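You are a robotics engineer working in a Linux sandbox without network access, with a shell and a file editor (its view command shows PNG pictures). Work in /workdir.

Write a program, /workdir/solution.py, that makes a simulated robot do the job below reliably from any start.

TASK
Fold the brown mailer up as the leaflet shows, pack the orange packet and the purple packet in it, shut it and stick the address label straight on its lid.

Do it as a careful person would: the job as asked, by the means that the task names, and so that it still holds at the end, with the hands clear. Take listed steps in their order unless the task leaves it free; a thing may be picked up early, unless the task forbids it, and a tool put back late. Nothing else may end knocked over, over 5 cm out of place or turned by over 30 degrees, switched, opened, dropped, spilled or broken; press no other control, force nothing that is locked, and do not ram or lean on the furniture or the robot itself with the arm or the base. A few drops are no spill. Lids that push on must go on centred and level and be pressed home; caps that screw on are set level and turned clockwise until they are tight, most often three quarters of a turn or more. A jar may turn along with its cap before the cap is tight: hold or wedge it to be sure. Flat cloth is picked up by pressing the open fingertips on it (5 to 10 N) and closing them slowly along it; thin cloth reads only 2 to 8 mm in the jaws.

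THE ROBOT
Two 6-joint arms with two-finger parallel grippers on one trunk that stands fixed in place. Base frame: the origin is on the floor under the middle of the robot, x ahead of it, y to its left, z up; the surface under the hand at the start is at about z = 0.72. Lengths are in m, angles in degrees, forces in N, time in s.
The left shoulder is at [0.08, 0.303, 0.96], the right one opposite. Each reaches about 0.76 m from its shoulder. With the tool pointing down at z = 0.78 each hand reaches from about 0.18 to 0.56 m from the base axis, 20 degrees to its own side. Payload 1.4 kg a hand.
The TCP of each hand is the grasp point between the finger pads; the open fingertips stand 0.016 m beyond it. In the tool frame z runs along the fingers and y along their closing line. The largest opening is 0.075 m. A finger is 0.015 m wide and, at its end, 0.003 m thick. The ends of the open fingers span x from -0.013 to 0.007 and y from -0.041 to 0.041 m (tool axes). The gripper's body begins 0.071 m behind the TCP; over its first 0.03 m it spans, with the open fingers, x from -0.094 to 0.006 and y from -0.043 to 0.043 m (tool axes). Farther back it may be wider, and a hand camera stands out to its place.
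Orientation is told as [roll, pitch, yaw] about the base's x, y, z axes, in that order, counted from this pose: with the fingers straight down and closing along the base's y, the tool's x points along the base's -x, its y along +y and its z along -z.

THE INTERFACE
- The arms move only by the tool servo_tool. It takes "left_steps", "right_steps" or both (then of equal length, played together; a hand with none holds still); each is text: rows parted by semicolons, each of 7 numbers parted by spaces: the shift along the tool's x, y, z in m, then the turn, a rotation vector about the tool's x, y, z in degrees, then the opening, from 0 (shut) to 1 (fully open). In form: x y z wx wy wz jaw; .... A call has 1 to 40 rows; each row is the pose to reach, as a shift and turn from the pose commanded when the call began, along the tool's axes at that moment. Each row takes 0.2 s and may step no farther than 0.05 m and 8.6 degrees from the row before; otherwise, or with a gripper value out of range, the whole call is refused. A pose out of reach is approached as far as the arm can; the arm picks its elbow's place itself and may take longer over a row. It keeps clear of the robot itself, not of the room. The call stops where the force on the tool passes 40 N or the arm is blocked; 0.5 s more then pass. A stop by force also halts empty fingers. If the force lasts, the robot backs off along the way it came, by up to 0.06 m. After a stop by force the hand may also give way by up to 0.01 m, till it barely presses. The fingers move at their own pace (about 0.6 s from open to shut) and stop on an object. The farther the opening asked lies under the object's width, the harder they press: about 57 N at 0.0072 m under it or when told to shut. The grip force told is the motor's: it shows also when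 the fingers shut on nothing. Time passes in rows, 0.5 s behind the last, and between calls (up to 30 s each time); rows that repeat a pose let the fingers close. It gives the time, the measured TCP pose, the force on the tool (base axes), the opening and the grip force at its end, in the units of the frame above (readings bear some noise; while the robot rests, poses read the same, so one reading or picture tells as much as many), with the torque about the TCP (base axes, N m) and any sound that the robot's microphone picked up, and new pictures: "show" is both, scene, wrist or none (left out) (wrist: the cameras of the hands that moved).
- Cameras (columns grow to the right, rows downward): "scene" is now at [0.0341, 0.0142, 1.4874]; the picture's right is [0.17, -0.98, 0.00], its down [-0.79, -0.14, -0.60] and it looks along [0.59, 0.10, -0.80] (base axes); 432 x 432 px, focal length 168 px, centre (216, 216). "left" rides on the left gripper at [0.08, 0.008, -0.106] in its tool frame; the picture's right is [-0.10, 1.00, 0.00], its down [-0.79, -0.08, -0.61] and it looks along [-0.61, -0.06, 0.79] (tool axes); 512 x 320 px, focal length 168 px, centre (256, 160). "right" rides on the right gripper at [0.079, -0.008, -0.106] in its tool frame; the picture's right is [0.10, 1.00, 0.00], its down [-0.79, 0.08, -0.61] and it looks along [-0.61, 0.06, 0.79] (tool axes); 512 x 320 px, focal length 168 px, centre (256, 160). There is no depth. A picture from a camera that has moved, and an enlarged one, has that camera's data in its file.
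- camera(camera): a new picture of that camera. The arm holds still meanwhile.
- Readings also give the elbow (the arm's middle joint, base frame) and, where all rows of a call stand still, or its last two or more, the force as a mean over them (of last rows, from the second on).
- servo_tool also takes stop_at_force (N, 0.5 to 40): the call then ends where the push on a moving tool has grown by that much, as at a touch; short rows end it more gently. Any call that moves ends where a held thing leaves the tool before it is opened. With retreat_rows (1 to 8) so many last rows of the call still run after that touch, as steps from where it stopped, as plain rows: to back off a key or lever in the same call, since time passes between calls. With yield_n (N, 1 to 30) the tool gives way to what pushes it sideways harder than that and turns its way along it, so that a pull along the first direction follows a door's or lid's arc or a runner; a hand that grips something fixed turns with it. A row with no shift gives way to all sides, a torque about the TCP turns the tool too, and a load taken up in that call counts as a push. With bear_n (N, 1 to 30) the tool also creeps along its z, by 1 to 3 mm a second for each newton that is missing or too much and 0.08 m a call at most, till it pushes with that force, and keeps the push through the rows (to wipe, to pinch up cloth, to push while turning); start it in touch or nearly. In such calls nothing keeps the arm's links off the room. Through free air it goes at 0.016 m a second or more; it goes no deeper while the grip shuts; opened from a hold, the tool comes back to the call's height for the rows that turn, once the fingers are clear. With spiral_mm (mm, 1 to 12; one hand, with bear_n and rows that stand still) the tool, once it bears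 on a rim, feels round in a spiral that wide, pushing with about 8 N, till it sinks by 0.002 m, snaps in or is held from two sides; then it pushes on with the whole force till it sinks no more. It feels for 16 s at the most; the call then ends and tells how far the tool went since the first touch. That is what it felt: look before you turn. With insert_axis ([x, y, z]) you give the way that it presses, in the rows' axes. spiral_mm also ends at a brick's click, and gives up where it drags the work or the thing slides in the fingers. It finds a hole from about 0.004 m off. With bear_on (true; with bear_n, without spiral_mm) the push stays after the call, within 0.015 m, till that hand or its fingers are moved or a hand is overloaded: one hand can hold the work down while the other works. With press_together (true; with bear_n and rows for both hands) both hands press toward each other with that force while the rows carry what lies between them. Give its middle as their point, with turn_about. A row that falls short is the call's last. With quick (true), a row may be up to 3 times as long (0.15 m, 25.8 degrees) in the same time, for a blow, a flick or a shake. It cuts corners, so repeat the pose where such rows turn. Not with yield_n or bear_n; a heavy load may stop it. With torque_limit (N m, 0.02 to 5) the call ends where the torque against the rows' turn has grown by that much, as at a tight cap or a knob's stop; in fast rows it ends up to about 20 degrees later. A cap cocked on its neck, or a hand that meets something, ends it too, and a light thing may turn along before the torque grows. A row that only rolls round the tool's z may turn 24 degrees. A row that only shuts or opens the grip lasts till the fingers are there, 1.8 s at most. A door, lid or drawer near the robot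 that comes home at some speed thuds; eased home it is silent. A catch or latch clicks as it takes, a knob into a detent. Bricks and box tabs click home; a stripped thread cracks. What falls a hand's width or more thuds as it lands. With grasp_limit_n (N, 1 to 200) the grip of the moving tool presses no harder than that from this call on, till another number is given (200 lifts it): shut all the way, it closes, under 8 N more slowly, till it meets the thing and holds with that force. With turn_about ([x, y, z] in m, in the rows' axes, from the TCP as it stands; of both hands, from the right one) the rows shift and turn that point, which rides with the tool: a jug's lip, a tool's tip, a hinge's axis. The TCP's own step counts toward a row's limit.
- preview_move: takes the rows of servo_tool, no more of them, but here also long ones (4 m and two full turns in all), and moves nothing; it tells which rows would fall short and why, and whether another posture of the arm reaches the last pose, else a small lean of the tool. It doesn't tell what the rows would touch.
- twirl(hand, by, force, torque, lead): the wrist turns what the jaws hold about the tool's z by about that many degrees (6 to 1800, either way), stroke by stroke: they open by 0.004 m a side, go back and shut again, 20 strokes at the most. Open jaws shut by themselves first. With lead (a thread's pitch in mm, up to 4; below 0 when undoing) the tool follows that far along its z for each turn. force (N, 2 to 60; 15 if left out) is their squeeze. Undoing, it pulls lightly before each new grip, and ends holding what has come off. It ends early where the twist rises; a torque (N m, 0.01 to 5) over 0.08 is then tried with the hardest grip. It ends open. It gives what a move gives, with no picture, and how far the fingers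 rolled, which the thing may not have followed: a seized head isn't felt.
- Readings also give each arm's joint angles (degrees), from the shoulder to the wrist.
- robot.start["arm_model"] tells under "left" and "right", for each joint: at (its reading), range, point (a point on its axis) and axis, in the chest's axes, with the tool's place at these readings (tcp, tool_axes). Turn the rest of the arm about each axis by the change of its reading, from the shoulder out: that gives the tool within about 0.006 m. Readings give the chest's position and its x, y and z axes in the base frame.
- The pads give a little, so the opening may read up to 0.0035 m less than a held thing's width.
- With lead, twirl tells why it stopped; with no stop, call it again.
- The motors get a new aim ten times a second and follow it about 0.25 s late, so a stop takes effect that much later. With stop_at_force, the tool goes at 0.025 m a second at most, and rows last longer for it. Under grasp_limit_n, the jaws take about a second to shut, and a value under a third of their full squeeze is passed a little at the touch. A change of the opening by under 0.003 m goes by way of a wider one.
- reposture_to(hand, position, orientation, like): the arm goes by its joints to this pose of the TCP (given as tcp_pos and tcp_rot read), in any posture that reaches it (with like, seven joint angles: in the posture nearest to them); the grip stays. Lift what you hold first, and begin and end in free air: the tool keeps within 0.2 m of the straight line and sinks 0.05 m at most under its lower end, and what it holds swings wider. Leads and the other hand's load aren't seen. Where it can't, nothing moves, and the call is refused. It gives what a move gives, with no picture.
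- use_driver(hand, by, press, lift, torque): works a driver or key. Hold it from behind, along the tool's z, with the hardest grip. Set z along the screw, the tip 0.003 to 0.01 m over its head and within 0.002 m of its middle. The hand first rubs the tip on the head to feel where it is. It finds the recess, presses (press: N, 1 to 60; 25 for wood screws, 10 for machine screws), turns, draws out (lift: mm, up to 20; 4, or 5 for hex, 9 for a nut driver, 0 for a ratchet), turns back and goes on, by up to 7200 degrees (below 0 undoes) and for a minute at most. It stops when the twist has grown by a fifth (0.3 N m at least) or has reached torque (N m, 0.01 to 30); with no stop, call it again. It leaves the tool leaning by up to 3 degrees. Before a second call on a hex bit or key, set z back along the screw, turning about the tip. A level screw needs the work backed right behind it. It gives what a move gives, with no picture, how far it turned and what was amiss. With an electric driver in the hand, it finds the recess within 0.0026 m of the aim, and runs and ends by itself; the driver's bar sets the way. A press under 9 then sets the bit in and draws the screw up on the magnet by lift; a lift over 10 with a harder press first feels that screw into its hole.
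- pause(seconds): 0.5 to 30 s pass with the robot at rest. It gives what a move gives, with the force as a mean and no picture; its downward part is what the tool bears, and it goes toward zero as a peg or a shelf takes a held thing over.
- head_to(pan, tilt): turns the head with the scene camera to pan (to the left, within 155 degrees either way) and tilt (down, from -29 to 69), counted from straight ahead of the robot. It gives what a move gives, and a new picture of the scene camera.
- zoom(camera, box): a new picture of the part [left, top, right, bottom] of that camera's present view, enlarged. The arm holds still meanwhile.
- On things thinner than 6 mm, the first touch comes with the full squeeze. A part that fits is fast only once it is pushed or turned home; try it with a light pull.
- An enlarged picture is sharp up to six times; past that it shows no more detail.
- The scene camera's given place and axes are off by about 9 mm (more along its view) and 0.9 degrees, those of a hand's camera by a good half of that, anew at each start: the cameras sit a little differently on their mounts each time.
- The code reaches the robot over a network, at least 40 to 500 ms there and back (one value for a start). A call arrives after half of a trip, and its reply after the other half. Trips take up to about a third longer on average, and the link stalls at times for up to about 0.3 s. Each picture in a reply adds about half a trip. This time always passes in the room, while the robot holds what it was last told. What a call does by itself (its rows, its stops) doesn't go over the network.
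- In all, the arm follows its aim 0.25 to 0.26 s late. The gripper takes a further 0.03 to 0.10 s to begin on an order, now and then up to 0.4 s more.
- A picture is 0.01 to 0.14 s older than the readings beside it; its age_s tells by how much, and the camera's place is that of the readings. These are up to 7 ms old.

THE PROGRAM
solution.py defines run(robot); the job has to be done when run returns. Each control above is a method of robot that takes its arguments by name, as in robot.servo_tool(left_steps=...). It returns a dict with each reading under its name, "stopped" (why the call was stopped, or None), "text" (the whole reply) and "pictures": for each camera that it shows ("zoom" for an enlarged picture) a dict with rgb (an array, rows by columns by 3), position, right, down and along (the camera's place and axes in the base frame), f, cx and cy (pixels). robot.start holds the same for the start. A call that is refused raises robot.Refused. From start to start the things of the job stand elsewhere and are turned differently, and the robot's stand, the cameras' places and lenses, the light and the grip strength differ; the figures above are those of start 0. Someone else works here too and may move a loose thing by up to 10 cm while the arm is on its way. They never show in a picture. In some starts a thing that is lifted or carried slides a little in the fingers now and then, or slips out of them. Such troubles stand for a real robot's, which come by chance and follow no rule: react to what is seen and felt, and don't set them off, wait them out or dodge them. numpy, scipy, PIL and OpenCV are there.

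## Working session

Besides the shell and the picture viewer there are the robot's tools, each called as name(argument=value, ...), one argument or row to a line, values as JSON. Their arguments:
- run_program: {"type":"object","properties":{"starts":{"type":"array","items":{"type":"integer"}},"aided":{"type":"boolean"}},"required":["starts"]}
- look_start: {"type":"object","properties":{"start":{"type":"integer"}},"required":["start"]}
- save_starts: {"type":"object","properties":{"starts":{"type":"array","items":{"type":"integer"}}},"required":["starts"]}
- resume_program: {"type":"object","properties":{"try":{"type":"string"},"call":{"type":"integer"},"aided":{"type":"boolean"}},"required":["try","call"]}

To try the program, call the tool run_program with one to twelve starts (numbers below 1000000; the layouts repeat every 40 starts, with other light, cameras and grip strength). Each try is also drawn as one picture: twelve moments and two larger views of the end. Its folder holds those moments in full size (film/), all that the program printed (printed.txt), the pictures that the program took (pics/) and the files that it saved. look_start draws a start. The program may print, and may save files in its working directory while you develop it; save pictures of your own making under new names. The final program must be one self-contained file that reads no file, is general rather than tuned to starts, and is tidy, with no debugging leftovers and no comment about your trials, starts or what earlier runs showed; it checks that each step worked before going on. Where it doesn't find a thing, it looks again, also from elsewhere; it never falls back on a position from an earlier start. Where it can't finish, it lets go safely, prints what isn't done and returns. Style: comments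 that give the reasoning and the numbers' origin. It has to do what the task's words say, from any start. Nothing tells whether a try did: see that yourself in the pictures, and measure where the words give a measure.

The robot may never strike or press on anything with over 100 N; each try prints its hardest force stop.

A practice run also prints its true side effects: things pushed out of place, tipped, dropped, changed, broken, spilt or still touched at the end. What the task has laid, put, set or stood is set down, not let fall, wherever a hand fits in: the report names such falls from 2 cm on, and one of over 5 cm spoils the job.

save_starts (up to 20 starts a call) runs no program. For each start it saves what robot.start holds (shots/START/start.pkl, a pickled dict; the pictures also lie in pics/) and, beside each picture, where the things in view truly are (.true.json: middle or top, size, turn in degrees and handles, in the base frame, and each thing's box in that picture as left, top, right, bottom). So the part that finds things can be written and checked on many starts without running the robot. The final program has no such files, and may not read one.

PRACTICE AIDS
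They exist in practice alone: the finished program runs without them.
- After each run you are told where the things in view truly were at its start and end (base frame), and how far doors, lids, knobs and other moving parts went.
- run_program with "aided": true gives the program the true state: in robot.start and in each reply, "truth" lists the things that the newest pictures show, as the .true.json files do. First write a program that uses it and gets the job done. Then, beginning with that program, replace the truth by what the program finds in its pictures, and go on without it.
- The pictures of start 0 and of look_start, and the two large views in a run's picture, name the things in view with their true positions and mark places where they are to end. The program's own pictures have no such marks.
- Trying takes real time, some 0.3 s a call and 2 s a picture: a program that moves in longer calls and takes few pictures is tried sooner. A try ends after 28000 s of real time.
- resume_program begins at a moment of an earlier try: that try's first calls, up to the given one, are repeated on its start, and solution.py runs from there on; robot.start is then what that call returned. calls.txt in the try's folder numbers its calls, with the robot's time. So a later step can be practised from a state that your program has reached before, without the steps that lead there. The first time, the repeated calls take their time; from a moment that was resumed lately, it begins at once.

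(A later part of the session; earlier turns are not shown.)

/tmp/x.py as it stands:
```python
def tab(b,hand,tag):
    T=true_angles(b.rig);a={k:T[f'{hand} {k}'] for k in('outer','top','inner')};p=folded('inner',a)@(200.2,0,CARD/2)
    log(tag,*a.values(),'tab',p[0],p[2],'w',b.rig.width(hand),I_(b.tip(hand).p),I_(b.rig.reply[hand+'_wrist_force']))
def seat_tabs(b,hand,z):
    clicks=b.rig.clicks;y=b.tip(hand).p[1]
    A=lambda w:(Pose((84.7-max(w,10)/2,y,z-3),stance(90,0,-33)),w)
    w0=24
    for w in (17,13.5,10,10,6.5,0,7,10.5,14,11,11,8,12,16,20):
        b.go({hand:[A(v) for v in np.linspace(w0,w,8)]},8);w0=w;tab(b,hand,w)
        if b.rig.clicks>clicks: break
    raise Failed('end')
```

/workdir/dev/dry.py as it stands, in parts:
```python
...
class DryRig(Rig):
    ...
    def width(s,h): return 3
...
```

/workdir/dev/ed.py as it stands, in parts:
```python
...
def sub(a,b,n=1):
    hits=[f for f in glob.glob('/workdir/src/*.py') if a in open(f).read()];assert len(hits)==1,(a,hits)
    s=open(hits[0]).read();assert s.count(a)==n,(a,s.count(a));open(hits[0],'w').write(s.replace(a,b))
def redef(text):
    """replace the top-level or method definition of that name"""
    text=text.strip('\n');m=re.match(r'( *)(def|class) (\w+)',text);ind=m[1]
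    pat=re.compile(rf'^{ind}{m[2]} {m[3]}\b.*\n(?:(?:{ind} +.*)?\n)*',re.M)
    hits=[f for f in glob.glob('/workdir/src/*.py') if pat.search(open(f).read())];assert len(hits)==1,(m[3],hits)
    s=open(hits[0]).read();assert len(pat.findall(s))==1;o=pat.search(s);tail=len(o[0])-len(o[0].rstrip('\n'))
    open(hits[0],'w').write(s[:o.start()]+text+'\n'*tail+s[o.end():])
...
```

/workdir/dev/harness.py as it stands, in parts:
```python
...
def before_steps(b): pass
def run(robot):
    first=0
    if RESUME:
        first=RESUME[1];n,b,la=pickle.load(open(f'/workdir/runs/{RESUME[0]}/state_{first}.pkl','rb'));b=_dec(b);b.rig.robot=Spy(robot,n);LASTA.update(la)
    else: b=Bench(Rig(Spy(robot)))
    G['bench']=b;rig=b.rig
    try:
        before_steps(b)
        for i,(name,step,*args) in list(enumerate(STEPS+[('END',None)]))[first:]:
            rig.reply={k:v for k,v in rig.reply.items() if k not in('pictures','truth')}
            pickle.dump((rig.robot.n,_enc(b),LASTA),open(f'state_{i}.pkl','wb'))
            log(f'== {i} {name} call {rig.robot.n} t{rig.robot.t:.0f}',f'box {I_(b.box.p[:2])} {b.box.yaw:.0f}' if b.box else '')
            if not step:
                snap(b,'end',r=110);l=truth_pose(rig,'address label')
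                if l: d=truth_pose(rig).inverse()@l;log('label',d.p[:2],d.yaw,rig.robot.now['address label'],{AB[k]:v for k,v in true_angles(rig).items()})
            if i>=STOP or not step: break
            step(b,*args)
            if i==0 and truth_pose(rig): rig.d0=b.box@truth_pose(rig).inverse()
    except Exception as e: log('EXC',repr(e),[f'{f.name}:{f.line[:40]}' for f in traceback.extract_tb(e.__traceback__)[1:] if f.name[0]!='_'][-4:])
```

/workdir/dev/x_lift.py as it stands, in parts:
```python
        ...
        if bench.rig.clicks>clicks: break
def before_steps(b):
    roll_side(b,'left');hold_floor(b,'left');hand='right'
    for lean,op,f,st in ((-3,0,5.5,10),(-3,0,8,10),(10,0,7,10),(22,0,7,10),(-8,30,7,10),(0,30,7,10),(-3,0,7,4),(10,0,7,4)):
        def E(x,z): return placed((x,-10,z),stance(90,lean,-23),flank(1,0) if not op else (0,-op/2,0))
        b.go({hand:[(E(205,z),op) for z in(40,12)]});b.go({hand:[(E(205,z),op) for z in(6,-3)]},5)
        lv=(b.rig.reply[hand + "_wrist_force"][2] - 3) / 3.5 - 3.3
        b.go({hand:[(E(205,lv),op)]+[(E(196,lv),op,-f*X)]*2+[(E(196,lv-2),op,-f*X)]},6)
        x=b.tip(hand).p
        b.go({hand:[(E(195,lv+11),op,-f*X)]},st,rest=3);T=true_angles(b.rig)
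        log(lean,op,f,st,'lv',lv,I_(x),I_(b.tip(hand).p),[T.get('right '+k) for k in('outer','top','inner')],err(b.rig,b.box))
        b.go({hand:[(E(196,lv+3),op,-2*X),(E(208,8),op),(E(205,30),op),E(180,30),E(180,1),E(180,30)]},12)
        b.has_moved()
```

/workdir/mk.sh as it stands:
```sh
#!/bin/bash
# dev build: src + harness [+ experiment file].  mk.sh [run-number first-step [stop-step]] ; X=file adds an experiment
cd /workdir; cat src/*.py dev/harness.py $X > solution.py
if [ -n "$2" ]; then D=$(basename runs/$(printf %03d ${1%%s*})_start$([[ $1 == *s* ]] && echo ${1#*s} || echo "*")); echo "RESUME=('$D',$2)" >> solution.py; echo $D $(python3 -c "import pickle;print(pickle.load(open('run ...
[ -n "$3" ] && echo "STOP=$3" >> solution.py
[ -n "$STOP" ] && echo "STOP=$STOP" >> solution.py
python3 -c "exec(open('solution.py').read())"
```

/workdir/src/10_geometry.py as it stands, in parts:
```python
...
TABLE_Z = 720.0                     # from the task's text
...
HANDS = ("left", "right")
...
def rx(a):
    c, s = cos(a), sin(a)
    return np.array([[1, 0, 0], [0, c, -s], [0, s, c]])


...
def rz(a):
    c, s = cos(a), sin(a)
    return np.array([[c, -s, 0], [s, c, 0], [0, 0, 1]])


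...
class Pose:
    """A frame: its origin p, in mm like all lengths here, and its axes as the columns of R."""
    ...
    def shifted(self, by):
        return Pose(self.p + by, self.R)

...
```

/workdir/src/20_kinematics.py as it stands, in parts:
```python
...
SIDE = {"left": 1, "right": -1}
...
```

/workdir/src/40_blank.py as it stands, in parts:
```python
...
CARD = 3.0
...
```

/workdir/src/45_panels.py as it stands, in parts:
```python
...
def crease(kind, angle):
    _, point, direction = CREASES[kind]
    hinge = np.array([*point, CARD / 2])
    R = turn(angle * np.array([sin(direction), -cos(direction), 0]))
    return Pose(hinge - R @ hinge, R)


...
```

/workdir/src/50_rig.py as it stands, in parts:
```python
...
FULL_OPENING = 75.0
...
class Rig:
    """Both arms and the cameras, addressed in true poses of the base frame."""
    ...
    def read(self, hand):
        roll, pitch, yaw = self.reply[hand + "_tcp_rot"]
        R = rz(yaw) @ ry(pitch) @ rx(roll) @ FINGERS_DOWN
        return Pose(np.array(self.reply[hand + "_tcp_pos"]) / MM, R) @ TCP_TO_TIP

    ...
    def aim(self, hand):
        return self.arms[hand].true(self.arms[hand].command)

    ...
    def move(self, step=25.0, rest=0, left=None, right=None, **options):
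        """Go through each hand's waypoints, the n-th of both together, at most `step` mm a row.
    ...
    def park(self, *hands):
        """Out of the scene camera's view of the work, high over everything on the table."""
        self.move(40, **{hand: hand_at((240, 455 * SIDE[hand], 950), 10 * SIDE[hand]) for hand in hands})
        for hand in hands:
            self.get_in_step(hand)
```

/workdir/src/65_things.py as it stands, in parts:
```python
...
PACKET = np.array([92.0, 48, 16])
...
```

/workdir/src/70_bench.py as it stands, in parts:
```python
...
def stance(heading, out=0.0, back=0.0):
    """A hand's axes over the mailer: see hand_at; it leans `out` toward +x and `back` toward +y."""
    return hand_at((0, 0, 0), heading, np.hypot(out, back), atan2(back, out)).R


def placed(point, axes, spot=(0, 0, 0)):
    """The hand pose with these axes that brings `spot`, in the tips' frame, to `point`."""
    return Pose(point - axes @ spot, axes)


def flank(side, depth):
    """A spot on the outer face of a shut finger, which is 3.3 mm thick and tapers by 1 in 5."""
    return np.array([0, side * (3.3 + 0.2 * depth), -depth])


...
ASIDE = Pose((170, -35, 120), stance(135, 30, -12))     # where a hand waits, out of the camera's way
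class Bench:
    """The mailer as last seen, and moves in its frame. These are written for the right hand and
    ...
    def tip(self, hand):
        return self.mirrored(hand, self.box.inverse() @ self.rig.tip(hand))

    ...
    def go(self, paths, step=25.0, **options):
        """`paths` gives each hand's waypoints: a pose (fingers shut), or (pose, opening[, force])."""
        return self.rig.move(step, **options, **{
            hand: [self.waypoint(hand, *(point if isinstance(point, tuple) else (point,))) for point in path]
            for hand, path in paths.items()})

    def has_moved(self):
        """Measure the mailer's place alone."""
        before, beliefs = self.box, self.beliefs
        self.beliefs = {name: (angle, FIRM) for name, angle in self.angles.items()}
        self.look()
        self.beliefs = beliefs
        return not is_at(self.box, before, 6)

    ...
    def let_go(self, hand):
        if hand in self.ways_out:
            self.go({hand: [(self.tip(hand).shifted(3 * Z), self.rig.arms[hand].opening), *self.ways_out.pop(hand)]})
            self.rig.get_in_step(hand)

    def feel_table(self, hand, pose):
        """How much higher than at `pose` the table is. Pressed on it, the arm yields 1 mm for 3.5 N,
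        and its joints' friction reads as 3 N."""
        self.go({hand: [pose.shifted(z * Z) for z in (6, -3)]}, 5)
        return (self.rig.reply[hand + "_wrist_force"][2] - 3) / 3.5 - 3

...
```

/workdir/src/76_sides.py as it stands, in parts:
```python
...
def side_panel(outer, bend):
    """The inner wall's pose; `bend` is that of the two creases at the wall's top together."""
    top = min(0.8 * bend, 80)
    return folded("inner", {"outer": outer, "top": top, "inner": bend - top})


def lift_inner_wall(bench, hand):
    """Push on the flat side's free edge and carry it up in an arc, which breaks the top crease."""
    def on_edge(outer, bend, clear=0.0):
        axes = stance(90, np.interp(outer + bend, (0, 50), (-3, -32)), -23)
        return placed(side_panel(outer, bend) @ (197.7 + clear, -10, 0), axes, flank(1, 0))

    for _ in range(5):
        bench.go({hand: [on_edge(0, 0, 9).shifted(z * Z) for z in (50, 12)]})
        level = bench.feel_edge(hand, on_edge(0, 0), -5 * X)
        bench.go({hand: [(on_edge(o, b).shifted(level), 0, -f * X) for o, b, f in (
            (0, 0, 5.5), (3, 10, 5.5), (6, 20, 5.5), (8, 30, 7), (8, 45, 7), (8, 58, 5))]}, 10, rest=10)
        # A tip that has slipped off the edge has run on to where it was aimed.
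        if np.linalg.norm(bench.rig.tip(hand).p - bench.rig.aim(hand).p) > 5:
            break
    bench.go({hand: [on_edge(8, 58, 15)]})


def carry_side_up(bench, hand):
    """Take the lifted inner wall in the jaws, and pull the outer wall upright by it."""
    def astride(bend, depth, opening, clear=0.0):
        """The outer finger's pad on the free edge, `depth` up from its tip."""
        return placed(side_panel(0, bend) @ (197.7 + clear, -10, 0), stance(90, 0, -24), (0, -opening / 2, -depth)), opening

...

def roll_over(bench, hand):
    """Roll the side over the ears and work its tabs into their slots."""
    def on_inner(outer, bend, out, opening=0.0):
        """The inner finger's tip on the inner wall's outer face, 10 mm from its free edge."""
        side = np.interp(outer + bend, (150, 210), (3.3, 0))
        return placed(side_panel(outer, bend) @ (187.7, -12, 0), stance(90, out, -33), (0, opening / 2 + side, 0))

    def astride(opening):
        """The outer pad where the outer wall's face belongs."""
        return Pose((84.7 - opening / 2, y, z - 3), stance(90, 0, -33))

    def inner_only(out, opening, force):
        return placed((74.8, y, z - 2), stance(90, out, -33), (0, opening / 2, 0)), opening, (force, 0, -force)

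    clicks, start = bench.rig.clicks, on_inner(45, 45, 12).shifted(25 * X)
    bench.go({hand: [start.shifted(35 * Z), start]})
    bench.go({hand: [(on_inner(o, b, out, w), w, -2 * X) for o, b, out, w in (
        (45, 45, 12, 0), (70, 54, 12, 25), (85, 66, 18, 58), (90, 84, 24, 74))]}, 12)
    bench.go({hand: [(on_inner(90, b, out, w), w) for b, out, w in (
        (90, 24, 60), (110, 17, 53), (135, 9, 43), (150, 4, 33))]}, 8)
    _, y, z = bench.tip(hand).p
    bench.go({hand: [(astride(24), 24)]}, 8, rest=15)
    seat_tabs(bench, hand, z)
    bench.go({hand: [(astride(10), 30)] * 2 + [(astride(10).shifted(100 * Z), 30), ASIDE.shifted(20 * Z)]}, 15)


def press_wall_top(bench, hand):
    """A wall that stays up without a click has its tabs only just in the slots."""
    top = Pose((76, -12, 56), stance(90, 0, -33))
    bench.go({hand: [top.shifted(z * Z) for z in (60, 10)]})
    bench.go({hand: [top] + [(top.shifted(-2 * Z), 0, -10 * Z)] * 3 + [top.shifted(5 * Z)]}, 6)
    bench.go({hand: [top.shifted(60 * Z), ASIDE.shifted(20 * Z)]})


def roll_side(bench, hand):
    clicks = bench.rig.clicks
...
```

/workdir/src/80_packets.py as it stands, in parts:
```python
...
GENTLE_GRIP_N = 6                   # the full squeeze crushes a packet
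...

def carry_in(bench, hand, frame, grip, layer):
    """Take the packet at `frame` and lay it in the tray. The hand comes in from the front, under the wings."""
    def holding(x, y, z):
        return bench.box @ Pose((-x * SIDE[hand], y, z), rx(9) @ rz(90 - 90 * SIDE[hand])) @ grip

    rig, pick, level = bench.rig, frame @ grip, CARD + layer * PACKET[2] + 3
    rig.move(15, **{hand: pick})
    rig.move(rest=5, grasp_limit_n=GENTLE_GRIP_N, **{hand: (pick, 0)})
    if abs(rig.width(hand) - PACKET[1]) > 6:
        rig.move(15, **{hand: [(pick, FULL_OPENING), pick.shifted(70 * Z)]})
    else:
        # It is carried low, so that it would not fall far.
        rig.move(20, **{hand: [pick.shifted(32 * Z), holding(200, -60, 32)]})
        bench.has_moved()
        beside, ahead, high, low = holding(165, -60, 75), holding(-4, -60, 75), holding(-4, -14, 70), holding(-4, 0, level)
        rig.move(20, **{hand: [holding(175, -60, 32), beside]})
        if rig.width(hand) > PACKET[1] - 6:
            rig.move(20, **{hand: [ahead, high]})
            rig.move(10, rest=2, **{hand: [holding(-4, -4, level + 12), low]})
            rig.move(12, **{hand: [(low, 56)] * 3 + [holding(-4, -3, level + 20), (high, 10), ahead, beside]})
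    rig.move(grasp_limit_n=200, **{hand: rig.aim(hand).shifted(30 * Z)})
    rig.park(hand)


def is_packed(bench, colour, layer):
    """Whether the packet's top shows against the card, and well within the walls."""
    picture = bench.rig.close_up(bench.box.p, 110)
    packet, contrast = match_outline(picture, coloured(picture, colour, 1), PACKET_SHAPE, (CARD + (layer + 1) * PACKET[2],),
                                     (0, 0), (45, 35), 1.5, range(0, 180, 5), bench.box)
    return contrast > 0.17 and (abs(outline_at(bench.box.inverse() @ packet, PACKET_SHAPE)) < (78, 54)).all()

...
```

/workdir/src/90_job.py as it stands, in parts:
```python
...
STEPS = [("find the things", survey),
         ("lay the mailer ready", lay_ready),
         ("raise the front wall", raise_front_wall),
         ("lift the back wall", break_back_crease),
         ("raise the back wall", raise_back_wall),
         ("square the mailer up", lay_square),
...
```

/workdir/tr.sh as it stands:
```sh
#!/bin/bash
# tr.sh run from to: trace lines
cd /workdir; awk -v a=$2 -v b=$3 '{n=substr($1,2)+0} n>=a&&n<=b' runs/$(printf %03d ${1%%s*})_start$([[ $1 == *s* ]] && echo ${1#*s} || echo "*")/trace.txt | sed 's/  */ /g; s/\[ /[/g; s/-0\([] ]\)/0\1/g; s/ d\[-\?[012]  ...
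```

resume_program(
  try="103_start59",
  call=262,
  aided=true,
)

```text
start 59: the program ran to its end; ended at 723 s after 22 calls; force stops 0; side effects: ord mailer is still touched; ord mailer left side is still touched; picture: runs/105_start59/film.png
truly, at the start (base frame, m): brown mailer middle [0.528, 0.09, 0.721], turned 123.0 degrees; orange packet middle [0.692, 0.199, 0.728], turned 155.0 degrees; brown mailer inside top [0.525, 0.087, 0.723], turned 123.0 degrees; purple packet middle [0.624, 0.329, 0.728], turned 163.0 degrees; address label middle [0.464, -0.233, 0.795], turned -91.0 degrees; brown mailer tuck flap middle [0.333, -0.038, 0.721], turned to -0.0 degrees (shut 90.0, open 0.0); brown mailer left lid wing middle [0.445, -0.074, 0.721], turned to 0.0 degrees (shut 90.0, open 0.0); brown mailer lid middle [0.395, 0.003, 0.721], turned to -0.0 degrees (shut 90.0, open 0.0); label feeder middle [0.512, -0.234, 0.757], turned -91.0 degrees; brown mailer right lid wing middle [0.344, 0.08, 0.721], turned to 0.0 degrees (shut 90.0, open 0.0); brown mailer right inner wall middle [0.434, 0.234, 0.721], turned to 0.0 degrees (shut 90.0, open 0.0); brown mailer right back ear middle [0.406, 0.133, 0.721], turned to 0.0 degrees (shut 90.0, open 0.0); brown mailer right wall top middle [0.451, 0.208, 0.721], turned to 0.0 degrees (shut 90.0, open 0.0); brown mailer back wall middle [0.461, 0.046, 0.721], turned to -0.0 degrees (shut 90.0, open 0.0); brown mailer left back ear middle [0.518, -0.039, 0.721], turned to 0.0 degrees (shut 90.0, open 0.0); brown mailer right outer wall middle [0.467, 0.183, 0.721], turned to -0.0 degrees (shut 90.0, open 0.0)
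truly, at the end (base frame, m): brown mailer middle [0.425, 0.126, 0.721], turned -89.0 degrees; orange packet middle [0.716, 0.237, 0.728], turned 156.0 degrees; brown mailer inside top [0.429, 0.126, 0.723], turned -89.0 degrees; purple packet middle [0.624, 0.329, 0.728], turned 163.0 degrees; brown mailer left inner wall middle [0.424, 0.203, 0.751], turned to 99.3 degrees (shut 90.0, open 0.0); brown mailer left outer wall middle [0.424, 0.21, 0.749], turned to 89.7 degrees (shut 90.0, open 0.0); brown mailer left front ear middle [0.394, 0.206, 0.748], turned to 89.8 degrees (shut 90.0, open 0.0); brown mailer left wall top middle [0.424, 0.207, 0.777], turned to 79.9 degrees (shut 90.0, open 0.0); brown mailer left back ear middle [0.455, 0.207, 0.749], turned to 89.5 degrees (shut 90.0, open 0.0); brown mailer back wall middle [0.479, 0.127, 0.749], turned to 86.0 degrees (shut 90.0, open 0.0); brown mailer right back ear middle [0.457, 0.044, 0.749], turned to 83.2 degrees (shut 90.0, open 0.0); brown mailer right front ear middle [0.396, 0.046, 0.748], turned to 90.1 degrees (shut 90.0, open 0.0); brown mailer front wall middle [0.372, 0.126, 0.749], turned to 89.4 degrees (shut 90.0, open 0.0); brown mailer right outer wall middle [0.426, 0.015, 0.722], turned to 0.1 degrees (shut 90.0, open 0.0); brown mailer left lid wing middle [0.482, 0.219, 0.828], turned to 1.4 degrees (shut 90.0, open 0.0); brown mailer lid middle [0.483, 0.127, 0.827], turned to 1.3 degrees (shut 90.0, open 0.0)
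truly, parts that move: brown mailer tuck flap turns from 90 (shut) to 0 (open) degrees: -0 at the start, -0 to 0.1 on the way, 0.1 at the end; brown mailer left lid wing turns from 90 (shut) to 0 (open) degrees: 0 at the start, 0 to 1.5 on the way, 1.4 at the end; brown mailer lid turns from 90 (shut) to 0 (open) degrees: -0 at the start, -0 to 1.5 on the way, 1.3 at the end; brown mailer right lid wing turns from 90 (shut) to 0 (open) degrees: 0 at the start, 0 to 0.3 on the way, 0.3 at the end; brown mailer right inner wall turns from 90 (shut) to 0 (open) degrees: 0 at the start, 0 to 0 on the way, 0 at the end; brown mailer right back ear turns from 90 (shut) to 0 (open) degrees: 0 at the start, 0 to 83.3 on the way, 83.2 at the end; brown mailer right wall top turns from 90 (shut) to 0 (open) degrees: 0 at the start, -0.5 to 0 on the way, -0.5 at the end; brown mailer back wall turns from 90 (shut) to 0 (open) degrees: -0 at the start, -0 to 87.2 on the way, 86 at the end
```

```bash
cd /workdir && cat runs/105*/log.txt
```

```text
== 9 roll the left wall over call 262 t655 box [415 123] -90
#269 right_walls:30 MIS=0.010 F=89. B=89. Lt=37.
17 90.4 86.5 75.8 tab 59.54 4.26 w 20.4 [76 -4 22] [-1  0  6]
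13.5 90.2 73.4 96.6 tab 67.01 4.15 w 14.9 [78 -4 23] [-3  0  2]
10 90.4 68.8 107.9 tab 73.58 3.92 w 10.8 [81 -3 22] [-1 -1  6]
   ! 277 seat_tabs:5 stopped in row 3 (left hand): the held thing left the tool
10 89.8 69.5 108.9 tab 75.21 3.87 w 10.3 [81 -3 22] [-4  1  1]
6.5 90.0 78.7 101.7 tab 76.82 2.75 w 9.1 [81 -4 22] [-4  2  1]
0 90.0 78.7 101.7 tab 76.82 2.75 w 9.1 [81 -4 22] [1 0 1]
7 90.0 78.7 101.7 tab 76.82 2.75 w 9.1 [81 -4 22] [0 1 1]
10.5 89.6 79.2 99.9 tab 75.57 2.75 w 10.4 [81 -4 22] [0 0 0]
14 89.6 79.3 99.8 tab 75.56 2.74 w 13.5 [79 -5 22] [0 0 0]
   ! 284 seat_tabs:5 heard: click, click
11 89.7 79.9 99.3 tab 75.64 2.65 w 10.8 [81 -5 21] [-4  2  2]
EXC Failed('end') ['roll_side:roll_over(bench, hand)', 'roll_over:seat_tabs(bench, hand, z)', "seat_tabs:raise Failed('end')"]
```

```bash
cd /workdir && cat dev/ed.py && python3 - <<'E'
exec(open('dev/ed.py').read())
s=open('src/76_sides.py').read()
a=s.index('def roll_over');b=s.index('def press_wall_top')
s=s[:a]+'''def roll_over(bench, hand):
    """Roll the side over the ears, and pinch the double wall until its tabs sink into their slots."""
    def on_inner(outer, bend, out, opening=0.0):
        """The inner finger's tip on the inner wall's outer face, 10 mm from its free edge."""
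        side = np.interp(outer + bend, (150, 210), (3.3, 0))
        return placed(side_panel(outer, bend) @ (187.7, -12, 0), stance(90, out, -33), (0, opening / 2 + side, 0))

    def astride(opening):
        """The outer pad where the outer wall's face belongs. The double wall is 10 mm thick."""
        return Pose((84.7 - max(opening, 10) / 2, y, z - 3), stance(90, 0, -33)), opening

    clicks = bench.rig.clicks
    if bench.side(hand)["inner"] < 35:
        start = on_inner(45, 45, 12).shifted(25 * X)
        bench.go({hand: [start.shifted(35 * Z), start]})
        bench.go({hand: [(on_inner(o, b, out, w), w, -2 * X) for o, b, out, w in (
            (45, 45, 12, 0), (70, 54, 12, 25), (85, 66, 18, 58), (90, 84, 24, 74))]}, 12)
    else:
        # A side that has sprung back out lies on the ears, and the outer finger stands it up again.
        bench.go({hand: [(on_inner(90, 90, 24, 60).shifted((x, 0, z)), 60) for x, z in ((45, 50), (45, 6), (0, 6))]}, 12)
    bench.go({hand: [(on_inner(90, b, out, w), w) for b, out, w in (
        (90, 24, 60), (110, 17, 53), (135, 9, 43), (150, 4, 33))]}, 8)
    _, y, z = bench.tip(hand).p
    bench.go({hand: [astride(24)]}, 8, rest=15)
    for _ in range(2):
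        # The slots give the tabs 1 mm of play, and a quick pinch would drive them right across.
        bench.go({hand: [astride(opening) for opening in (19, 16, *np.arange(13, 5, -0.3))]})
        bench.go({hand: [astride(opening) for opening in range(6, 15)]})
        if bench.rig.clicks > clicks:
            break
    end, _ = astride(10)
    bench.go({hand: [(end, 30)] * 2 + [(end.shifted(100 * Z), 30), ASIDE.shifted(20 * Z)]}, 15)


'''+s[b:]
open('src/76_sides.py','w').write(s)
x=open('dev/x_lift.py').read();open('/tmp/x.py','w').write(x[x.index('def before_steps'):])
E
X=/tmp/x.py ./mk.sh 103s59 9 9
```

```text
import glob,re
def sub(a,b,n=1):
    hits=[f for f in glob.glob('/workdir/src/*.py') if a in open(f).read()];assert len(hits)==1,(a,hits)
    s=open(hits[0]).read();assert s.count(a)==n,(a,s.count(a));open(hits[0],'w').write(s.replace(a,b))
def redef(text):
    """replace the top-level or method definition of that name"""
    text=text.strip('\n');m=re.match(r'( *)(def|class) (\w+)',text);ind=m[1]
    pat=re.compile(rf'^{ind}{m[2]} {m[3]}\b.*\n(?:(?:{ind} +.*)?\n)*',re.M)
    hits=[f for f in glob.glob('/workdir/src/*.py') if pat.search(open(f).read())];assert len(hits)==1,(m[3],hits)
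    s=open(hits[0]).read();assert len(pat.findall(s))==1;o=pat.search(s);tail=len(o[0])-len(o[0].rstrip('\n'))
    open(hits[0],'w').write(s[:o.start()]+text+'\n'*tail+s[o.end():])
def undef(name,ind=''):
    pat=re.compile(rf'^{ind}def {name}\b.*\n(?:(?:{ind} +.*)?\n)*',re.M)
    hits=[f for f in glob.glob('/workdir/src/*.py') if pat.search(open(f).read())];assert len(hits)==1
    s=open(hits[0]).read();open(hits[0],'w').write(pat.sub('',s))
103_start59 262
```

resume_program(
  try="103_start59",
  call=262,
  aided=true,
)

```text
start 59: the program ran to its end; ended at 866 s after 82 calls; force stops 0; side effects: ord mailer is still touched; picture: runs/106_start59/film.png
truly, at the start (base frame, m): brown mailer middle [0.528, 0.09, 0.721], turned 123.0 degrees; orange packet middle [0.692, 0.199, 0.728], turned 155.0 degrees; brown mailer inside top [0.525, 0.087, 0.723], turned 123.0 degrees; purple packet middle [0.624, 0.329, 0.728], turned 163.0 degrees; address label middle [0.464, -0.233, 0.795], turned -91.0 degrees; brown mailer tuck flap middle [0.333, -0.038, 0.721], turned to -0.0 degrees (shut 90.0, open 0.0); brown mailer left lid wing middle [0.445, -0.074, 0.721], turned to 0.0 degrees (shut 90.0, open 0.0); brown mailer lid middle [0.395, 0.003, 0.721], turned to -0.0 degrees (shut 90.0, open 0.0); label feeder middle [0.512, -0.234, 0.757], turned -91.0 degrees; brown mailer right lid wing middle [0.344, 0.08, 0.721], turned to 0.0 degrees (shut 90.0, open 0.0); brown mailer right inner wall middle [0.434, 0.234, 0.721], turned to 0.0 degrees (shut 90.0, open 0.0); brown mailer right back ear middle [0.406, 0.133, 0.721], turned to 0.0 degrees (shut 90.0, open 0.0); brown mailer right wall top middle [0.451, 0.208, 0.721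], turned to 0.0 degrees (shut 90.0, open 0.0); brown mailer back wall middle [0.461, 0.046, 0.721], turned to -0.0 degrees (shut 90.0, open 0.0); brown mailer left back ear middle [0.518, -0.039, 0.721], turned to 0.0 degrees (shut 90.0, open 0.0); brown mailer right outer wall middle [0.467, 0.183, 0.721], turned to -0.0 degrees (shut 90.0, open 0.0)
truly, at the end (base frame, m): brown mailer middle [0.415, 0.117, 0.721], turned -90.0 degrees; orange packet middle [0.716, 0.237, 0.728], turned 156.0 degrees; brown mailer inside top [0.419, 0.117, 0.723], turned -90.0 degrees; purple packet middle [0.624, 0.329, 0.728], turned 163.0 degrees; address label middle [0.464, -0.233, 0.795], turned -91.0 degrees; brown mailer right inner wall middle [0.414, -0.055, 0.722], turned to 0.0 degrees (shut 90.0, open 0.0); brown mailer left inner wall middle [0.416, 0.193, 0.75], turned to 97.1 degrees (shut 90.0, open 0.0); brown mailer left outer wall middle [0.416, 0.201, 0.749], turned to 89.5 degrees (shut 90.0, open 0.0); brown mailer back wall middle [0.47, 0.117, 0.749], turned to 86.0 degrees (shut 90.0, open 0.0); brown mailer right wall top middle [0.415, -0.025, 0.722], turned to -0.0 degrees (shut 90.0, open 0.0); brown mailer left front ear middle [0.386, 0.197, 0.748], turned to 89.4 degrees (shut 90.0, open 0.0); brown mailer left wall top middle [0.416, 0.197, 0.777], turned to 82.1 degrees (shut 90.0, open 0.0); brown mailer front wall middle [0.363, 0.117, 0.749], turned to 89.4 degrees (shut 90.0, open 0.0); brown mailer right outer wall middle [0.415, 0.006, 0.721], turned to 0.0 degrees (shut 90.0, open 0.0); brown mailer lid middle [0.475, 0.117, 0.827], turned to 0.9 degrees (shut 90.0, open 0.0); brown mailer right front ear middle [0.385, 0.037, 0.748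], turned to 90.0 degrees (shut 90.0, open 0.0)
truly, parts that move: brown mailer tuck flap turns from 90 (shut) to 0 (open) degrees: -0 at the start, -0 to 0.1 on the way, 0.1 at the end; brown mailer left lid wing turns from 90 (shut) to 0 (open) degrees: 0 at the start, 0 to 1.5 on the way, 1.4 at the end; brown mailer lid turns from 90 (shut) to 0 (open) degrees: -0 at the start, -0 to 1.5 on the way, 0.9 at the end; brown mailer right lid wing turns from 90 (shut) to 0 (open) degrees: 0 at the start, 0 to 0.3 on the way, 0.3 at the end; brown mailer right inner wall turns from 90 (shut) to 0 (open) degrees: 0 at the start, 0 to 4.8 on the way, 0 at the end; brown mailer right back ear turns from 90 (shut) to 0 (open) degrees: 0 at the start, 0 to 83.3 on the way, 83.1 at the end; brown mailer right wall top turns from 90 (shut) to 0 (open) degrees: 0 at the start, -0.5 to 4.7 on the way, -0 at the end; brown mailer back wall turns from 90 (shut) to 0 (open) degrees: -0 at the start, -0 to 87.2 on the way, 86 at the end
```

```bash
cd /workdir && grep -v has_moved runs/106*/log.txt; ./tr.sh 106 273 282
```

```text
#269 right_walls:30 MIS=0.010 F=89. B=89. Lt=37.
   ! 276 roll_over:26 heard: click, click
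#279 roll_side:10 d[0 -1 0] MIS=0.010 Lfe=89. Lbe=89. Lo=90. Lt=82. Li=98.
#291 square_up:14 mv[-2 8 0] d[0 -1 0] MIS=0.010
#296 hold_down:17 d[0 -1 0] MIS=0.011
-3 0 5.5 10 lv -0.67 [196  -7   1] [195  -7  10] [1.3, 3.1, 3.0]  d[-0 -1 0]
-3 0 8 10 lv -1.3 [195  -7   1] [194  -6  11] [0.2, 4.7, 4.8]  d[-0 -0 0]
10 0 7 10 lv -0.13 [195  -9   2] [195  -8  10] [1.3, 2.5, 2.4]  d[-0 -1 0]
22 0 7 10 lv 0.61 [193  -8   4] [179  -7  20] [0.0, -0.0, -0.0]  d[0 -0 0]
-8 30 7 10 lv 2.53 [153  -2   5] [150   0  15] [0.0, 0.1, 0.3]  d[0 -0 0]
0 30 7 10 lv 0.96 [152  -2   7] [150  -1  18] [0.0, -0.2, 0.2]  d[-0 -1 -0]
-3 0 7 4 lv -1.39 [195  -8   1] [194  -7  10] [0.2, 3.4, 3.5]  d[-0 -0 -0]
10 0 7 4 lv 0.1 [195  -8   2] [194  -7  11] [2.1, 2.6, 2.4]  d[-0 -0 -0]
== 9 roll the left wall over call 344 t865 box [406 114] -91
#273 roll_over:23 Lfe=94 Li=59 |l [73 -4 23] e[1 1 1] F[2 -4 4] w23.4 H23
#274 roll_over:26 Lfe=90 Lt=74 Li=106 |l [81 -4 23] e[1 2 1] F[1 -4 3] w9.0 H23
#275 roll_over:27 Lt=79 Li=100 |l [79 -5 21] e[1 0 0] F[3 -4 2] w14.2 H23
#276 roll_over:26 Lt=82 Li=98 |l [82 -5 21] e[2 0 0] F[-2 2 1] w8.9 H22
#277 roll_over:27 |l [79 -6 21] e[1 -1 -1] F[2 -1 1] w13.4 H23
#278 roll_over:31 |l [171 -33 140] e[1 2 0] F[-3 -5 0] H23
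#280 hold_floor:3 |r [170 -34 118] e[0 1 -2] F[-3 5 -2]
#281 drag:3 |l [78 -15 68] e[-1 0 1] F[1 -1 2] |r [113 -7 15] e[-1 1 2] F[0 0 3]
#282 drag:4 |l [79 -16 56] e[0 -1 4] F[3 -9 20] |r [113 -8 3] e[-1 0 5] F[3 -4 10]
```

```bash
cd /workdir && python3 - <<'E'
exec(open('dev/ed.py').read())
redef('''
def lift_inner_wall(bench, hand):
    """Push on the flat side's free edge and carry it up in an arc, which breaks the top crease."""
    def on_edge(outer, bend, clear=0.0):
        axes = stance(90, np.interp(outer + bend, (0, 12, 50), (3, -3, -32)), -23)
        return placed(side_panel(outer, bend) @ (197.7 + clear, -10, 0), axes, flank(1, 0))

    for attempt in range(6):
        bench.go({hand: [on_edge(0, 0, 8).shifted(z * Z) for z in (50, 12)]})
        # The tip has to pass under the card's 3 mm, yet hardly rub on the table.
        level = (bench.feel_table(hand, on_edge(0, 0, 8)) - 0.5 - 0.7 * (attempt % 3)) * Z
        bench.go({hand: [on_edge(0, 0, 8).shifted(level)]
                  + [(on_edge(0, 0, -2).shifted(level - dip * Z), 0, -7 * X) for dip in (0, 0, 2)]}, 6)
        if bench.tip(hand).p[0] < 190:
            continue
        bench.go({hand: [(on_edge(o, b).shifted(level), 0, -f * X) for o, b, f in (
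            (2, 8, 7), (6, 20, 6.5), (8, 30, 7), (8, 45, 7), (8, 58, 5))]}, 8, rest=10)
        # A tip that has slipped off the edge has run on to where it was aimed.
        if np.linalg.norm(bench.rig.tip(hand).p - bench.rig.aim(hand).p) > 5:
            break
    bench.go({hand: [on_edge(8, 58, 15)]})
''')
redef('''
def carry_in(bench, hand, frame, grip, layer):
    """Take the packet at `frame` and lay it in the tray. The hand comes in from the front, under the wings."""
    def packet_at(x, y, z):
        return bench.box @ Pose((-x * SIDE[hand], y, z), rx(9) @ rz(90 - 90 * SIDE[hand]))

    def holding(x, y, z):
        return packet_at(x, y, z) @ grip

    rig, pick, level = bench.rig, frame @ grip, CARD + layer * PACKET[2] + 3
    rig.move(15, **{hand: pick})
    rig.move(rest=5, grasp_limit_n=GENTLE_GRIP_N, **{hand: (pick, 0)})
    if abs(rig.width(hand) - PACKET[1]) > 6:
        rig.move(15, **{hand: [(pick, FULL_OPENING), pick.shifted(70 * Z)]})
    else:
        # It is carried low, so that it would not fall far. The wrist cannot roll through a yaw of 180.
        lifted, waiting = frame.shifted(32 * Z), packet_at(200, -60, 32)
        halfway = Pose((lifted.p + waiting.p) / 2, rz((lifted.yaw + waiting.yaw) / 2))
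        rig.move(20, **{hand: [pose @ grip for pose in (lifted, halfway, waiting)]})
        bench.has_moved()
        beside, ahead, high, low = holding(165, -60, 75), holding(-4, -60, 75), holding(-4, -14, 70), holding(-4, 0, level)
        rig.move(20, **{hand: [holding(175, -60, 32), beside]})
        if rig.width(hand) > PACKET[1] - 6:
            rig.move(20, **{hand: [ahead, high]})
            rig.move(10, rest=2, **{hand: [holding(-4, -4, level + 12), low]})
            rig.move(rest=2, **{hand: (low, 56)})
            rig.move(12, **{hand: [holding(-4, -3, level + 20), (high, 10), ahead, beside]})
    rig.move(grasp_limit_n=200, **{hand: (rig.aim(hand).shifted(30 * Z), FULL_OPENING)})
    rig.park(hand)
''')
redef('''
def run(robot):
    bench = Bench(Rig(robot))
    for done, (_, step, *arguments) in enumerate(STEPS):
        try:
            step(bench, *arguments)
        except (Failed, robot.Refused) as trouble:
            print(f"Stopped because {trouble}. Not done: " + ", ".join(name for name, *_ in STEPS[done:]))
            for hand in sorted(HANDS, key=lambda hand: hand in bench.ways_out):
                with suppress(robot.Refused):
                    withdraw(bench, hand)
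            return
''')
sub('''def run(robot):''','''def withdraw(bench, hand):
    """Set down what the hand still carries, let go, and take the hand up and away."""
    rig = bench.rig
    bench.let_go(hand)
    if rig.width(hand) > rig.arms[hand].opening + PACKET[1] / 2:
        rig.move(5, stop_at_force=8, **{hand: rig.tip(hand).shifted(-80 * Z)})
    here, opening = rig.tip(hand), min(rig.width(hand) + 25, FULL_OPENING)
    rig.move(15, **{hand: [(here, opening), here.shifted(max(0, TABLE_Z + 200 - here.p[2]) * Z)]})
    rig.park(hand)


def run(robot):''')
E
./mk.sh
```

```text
(no output)
```

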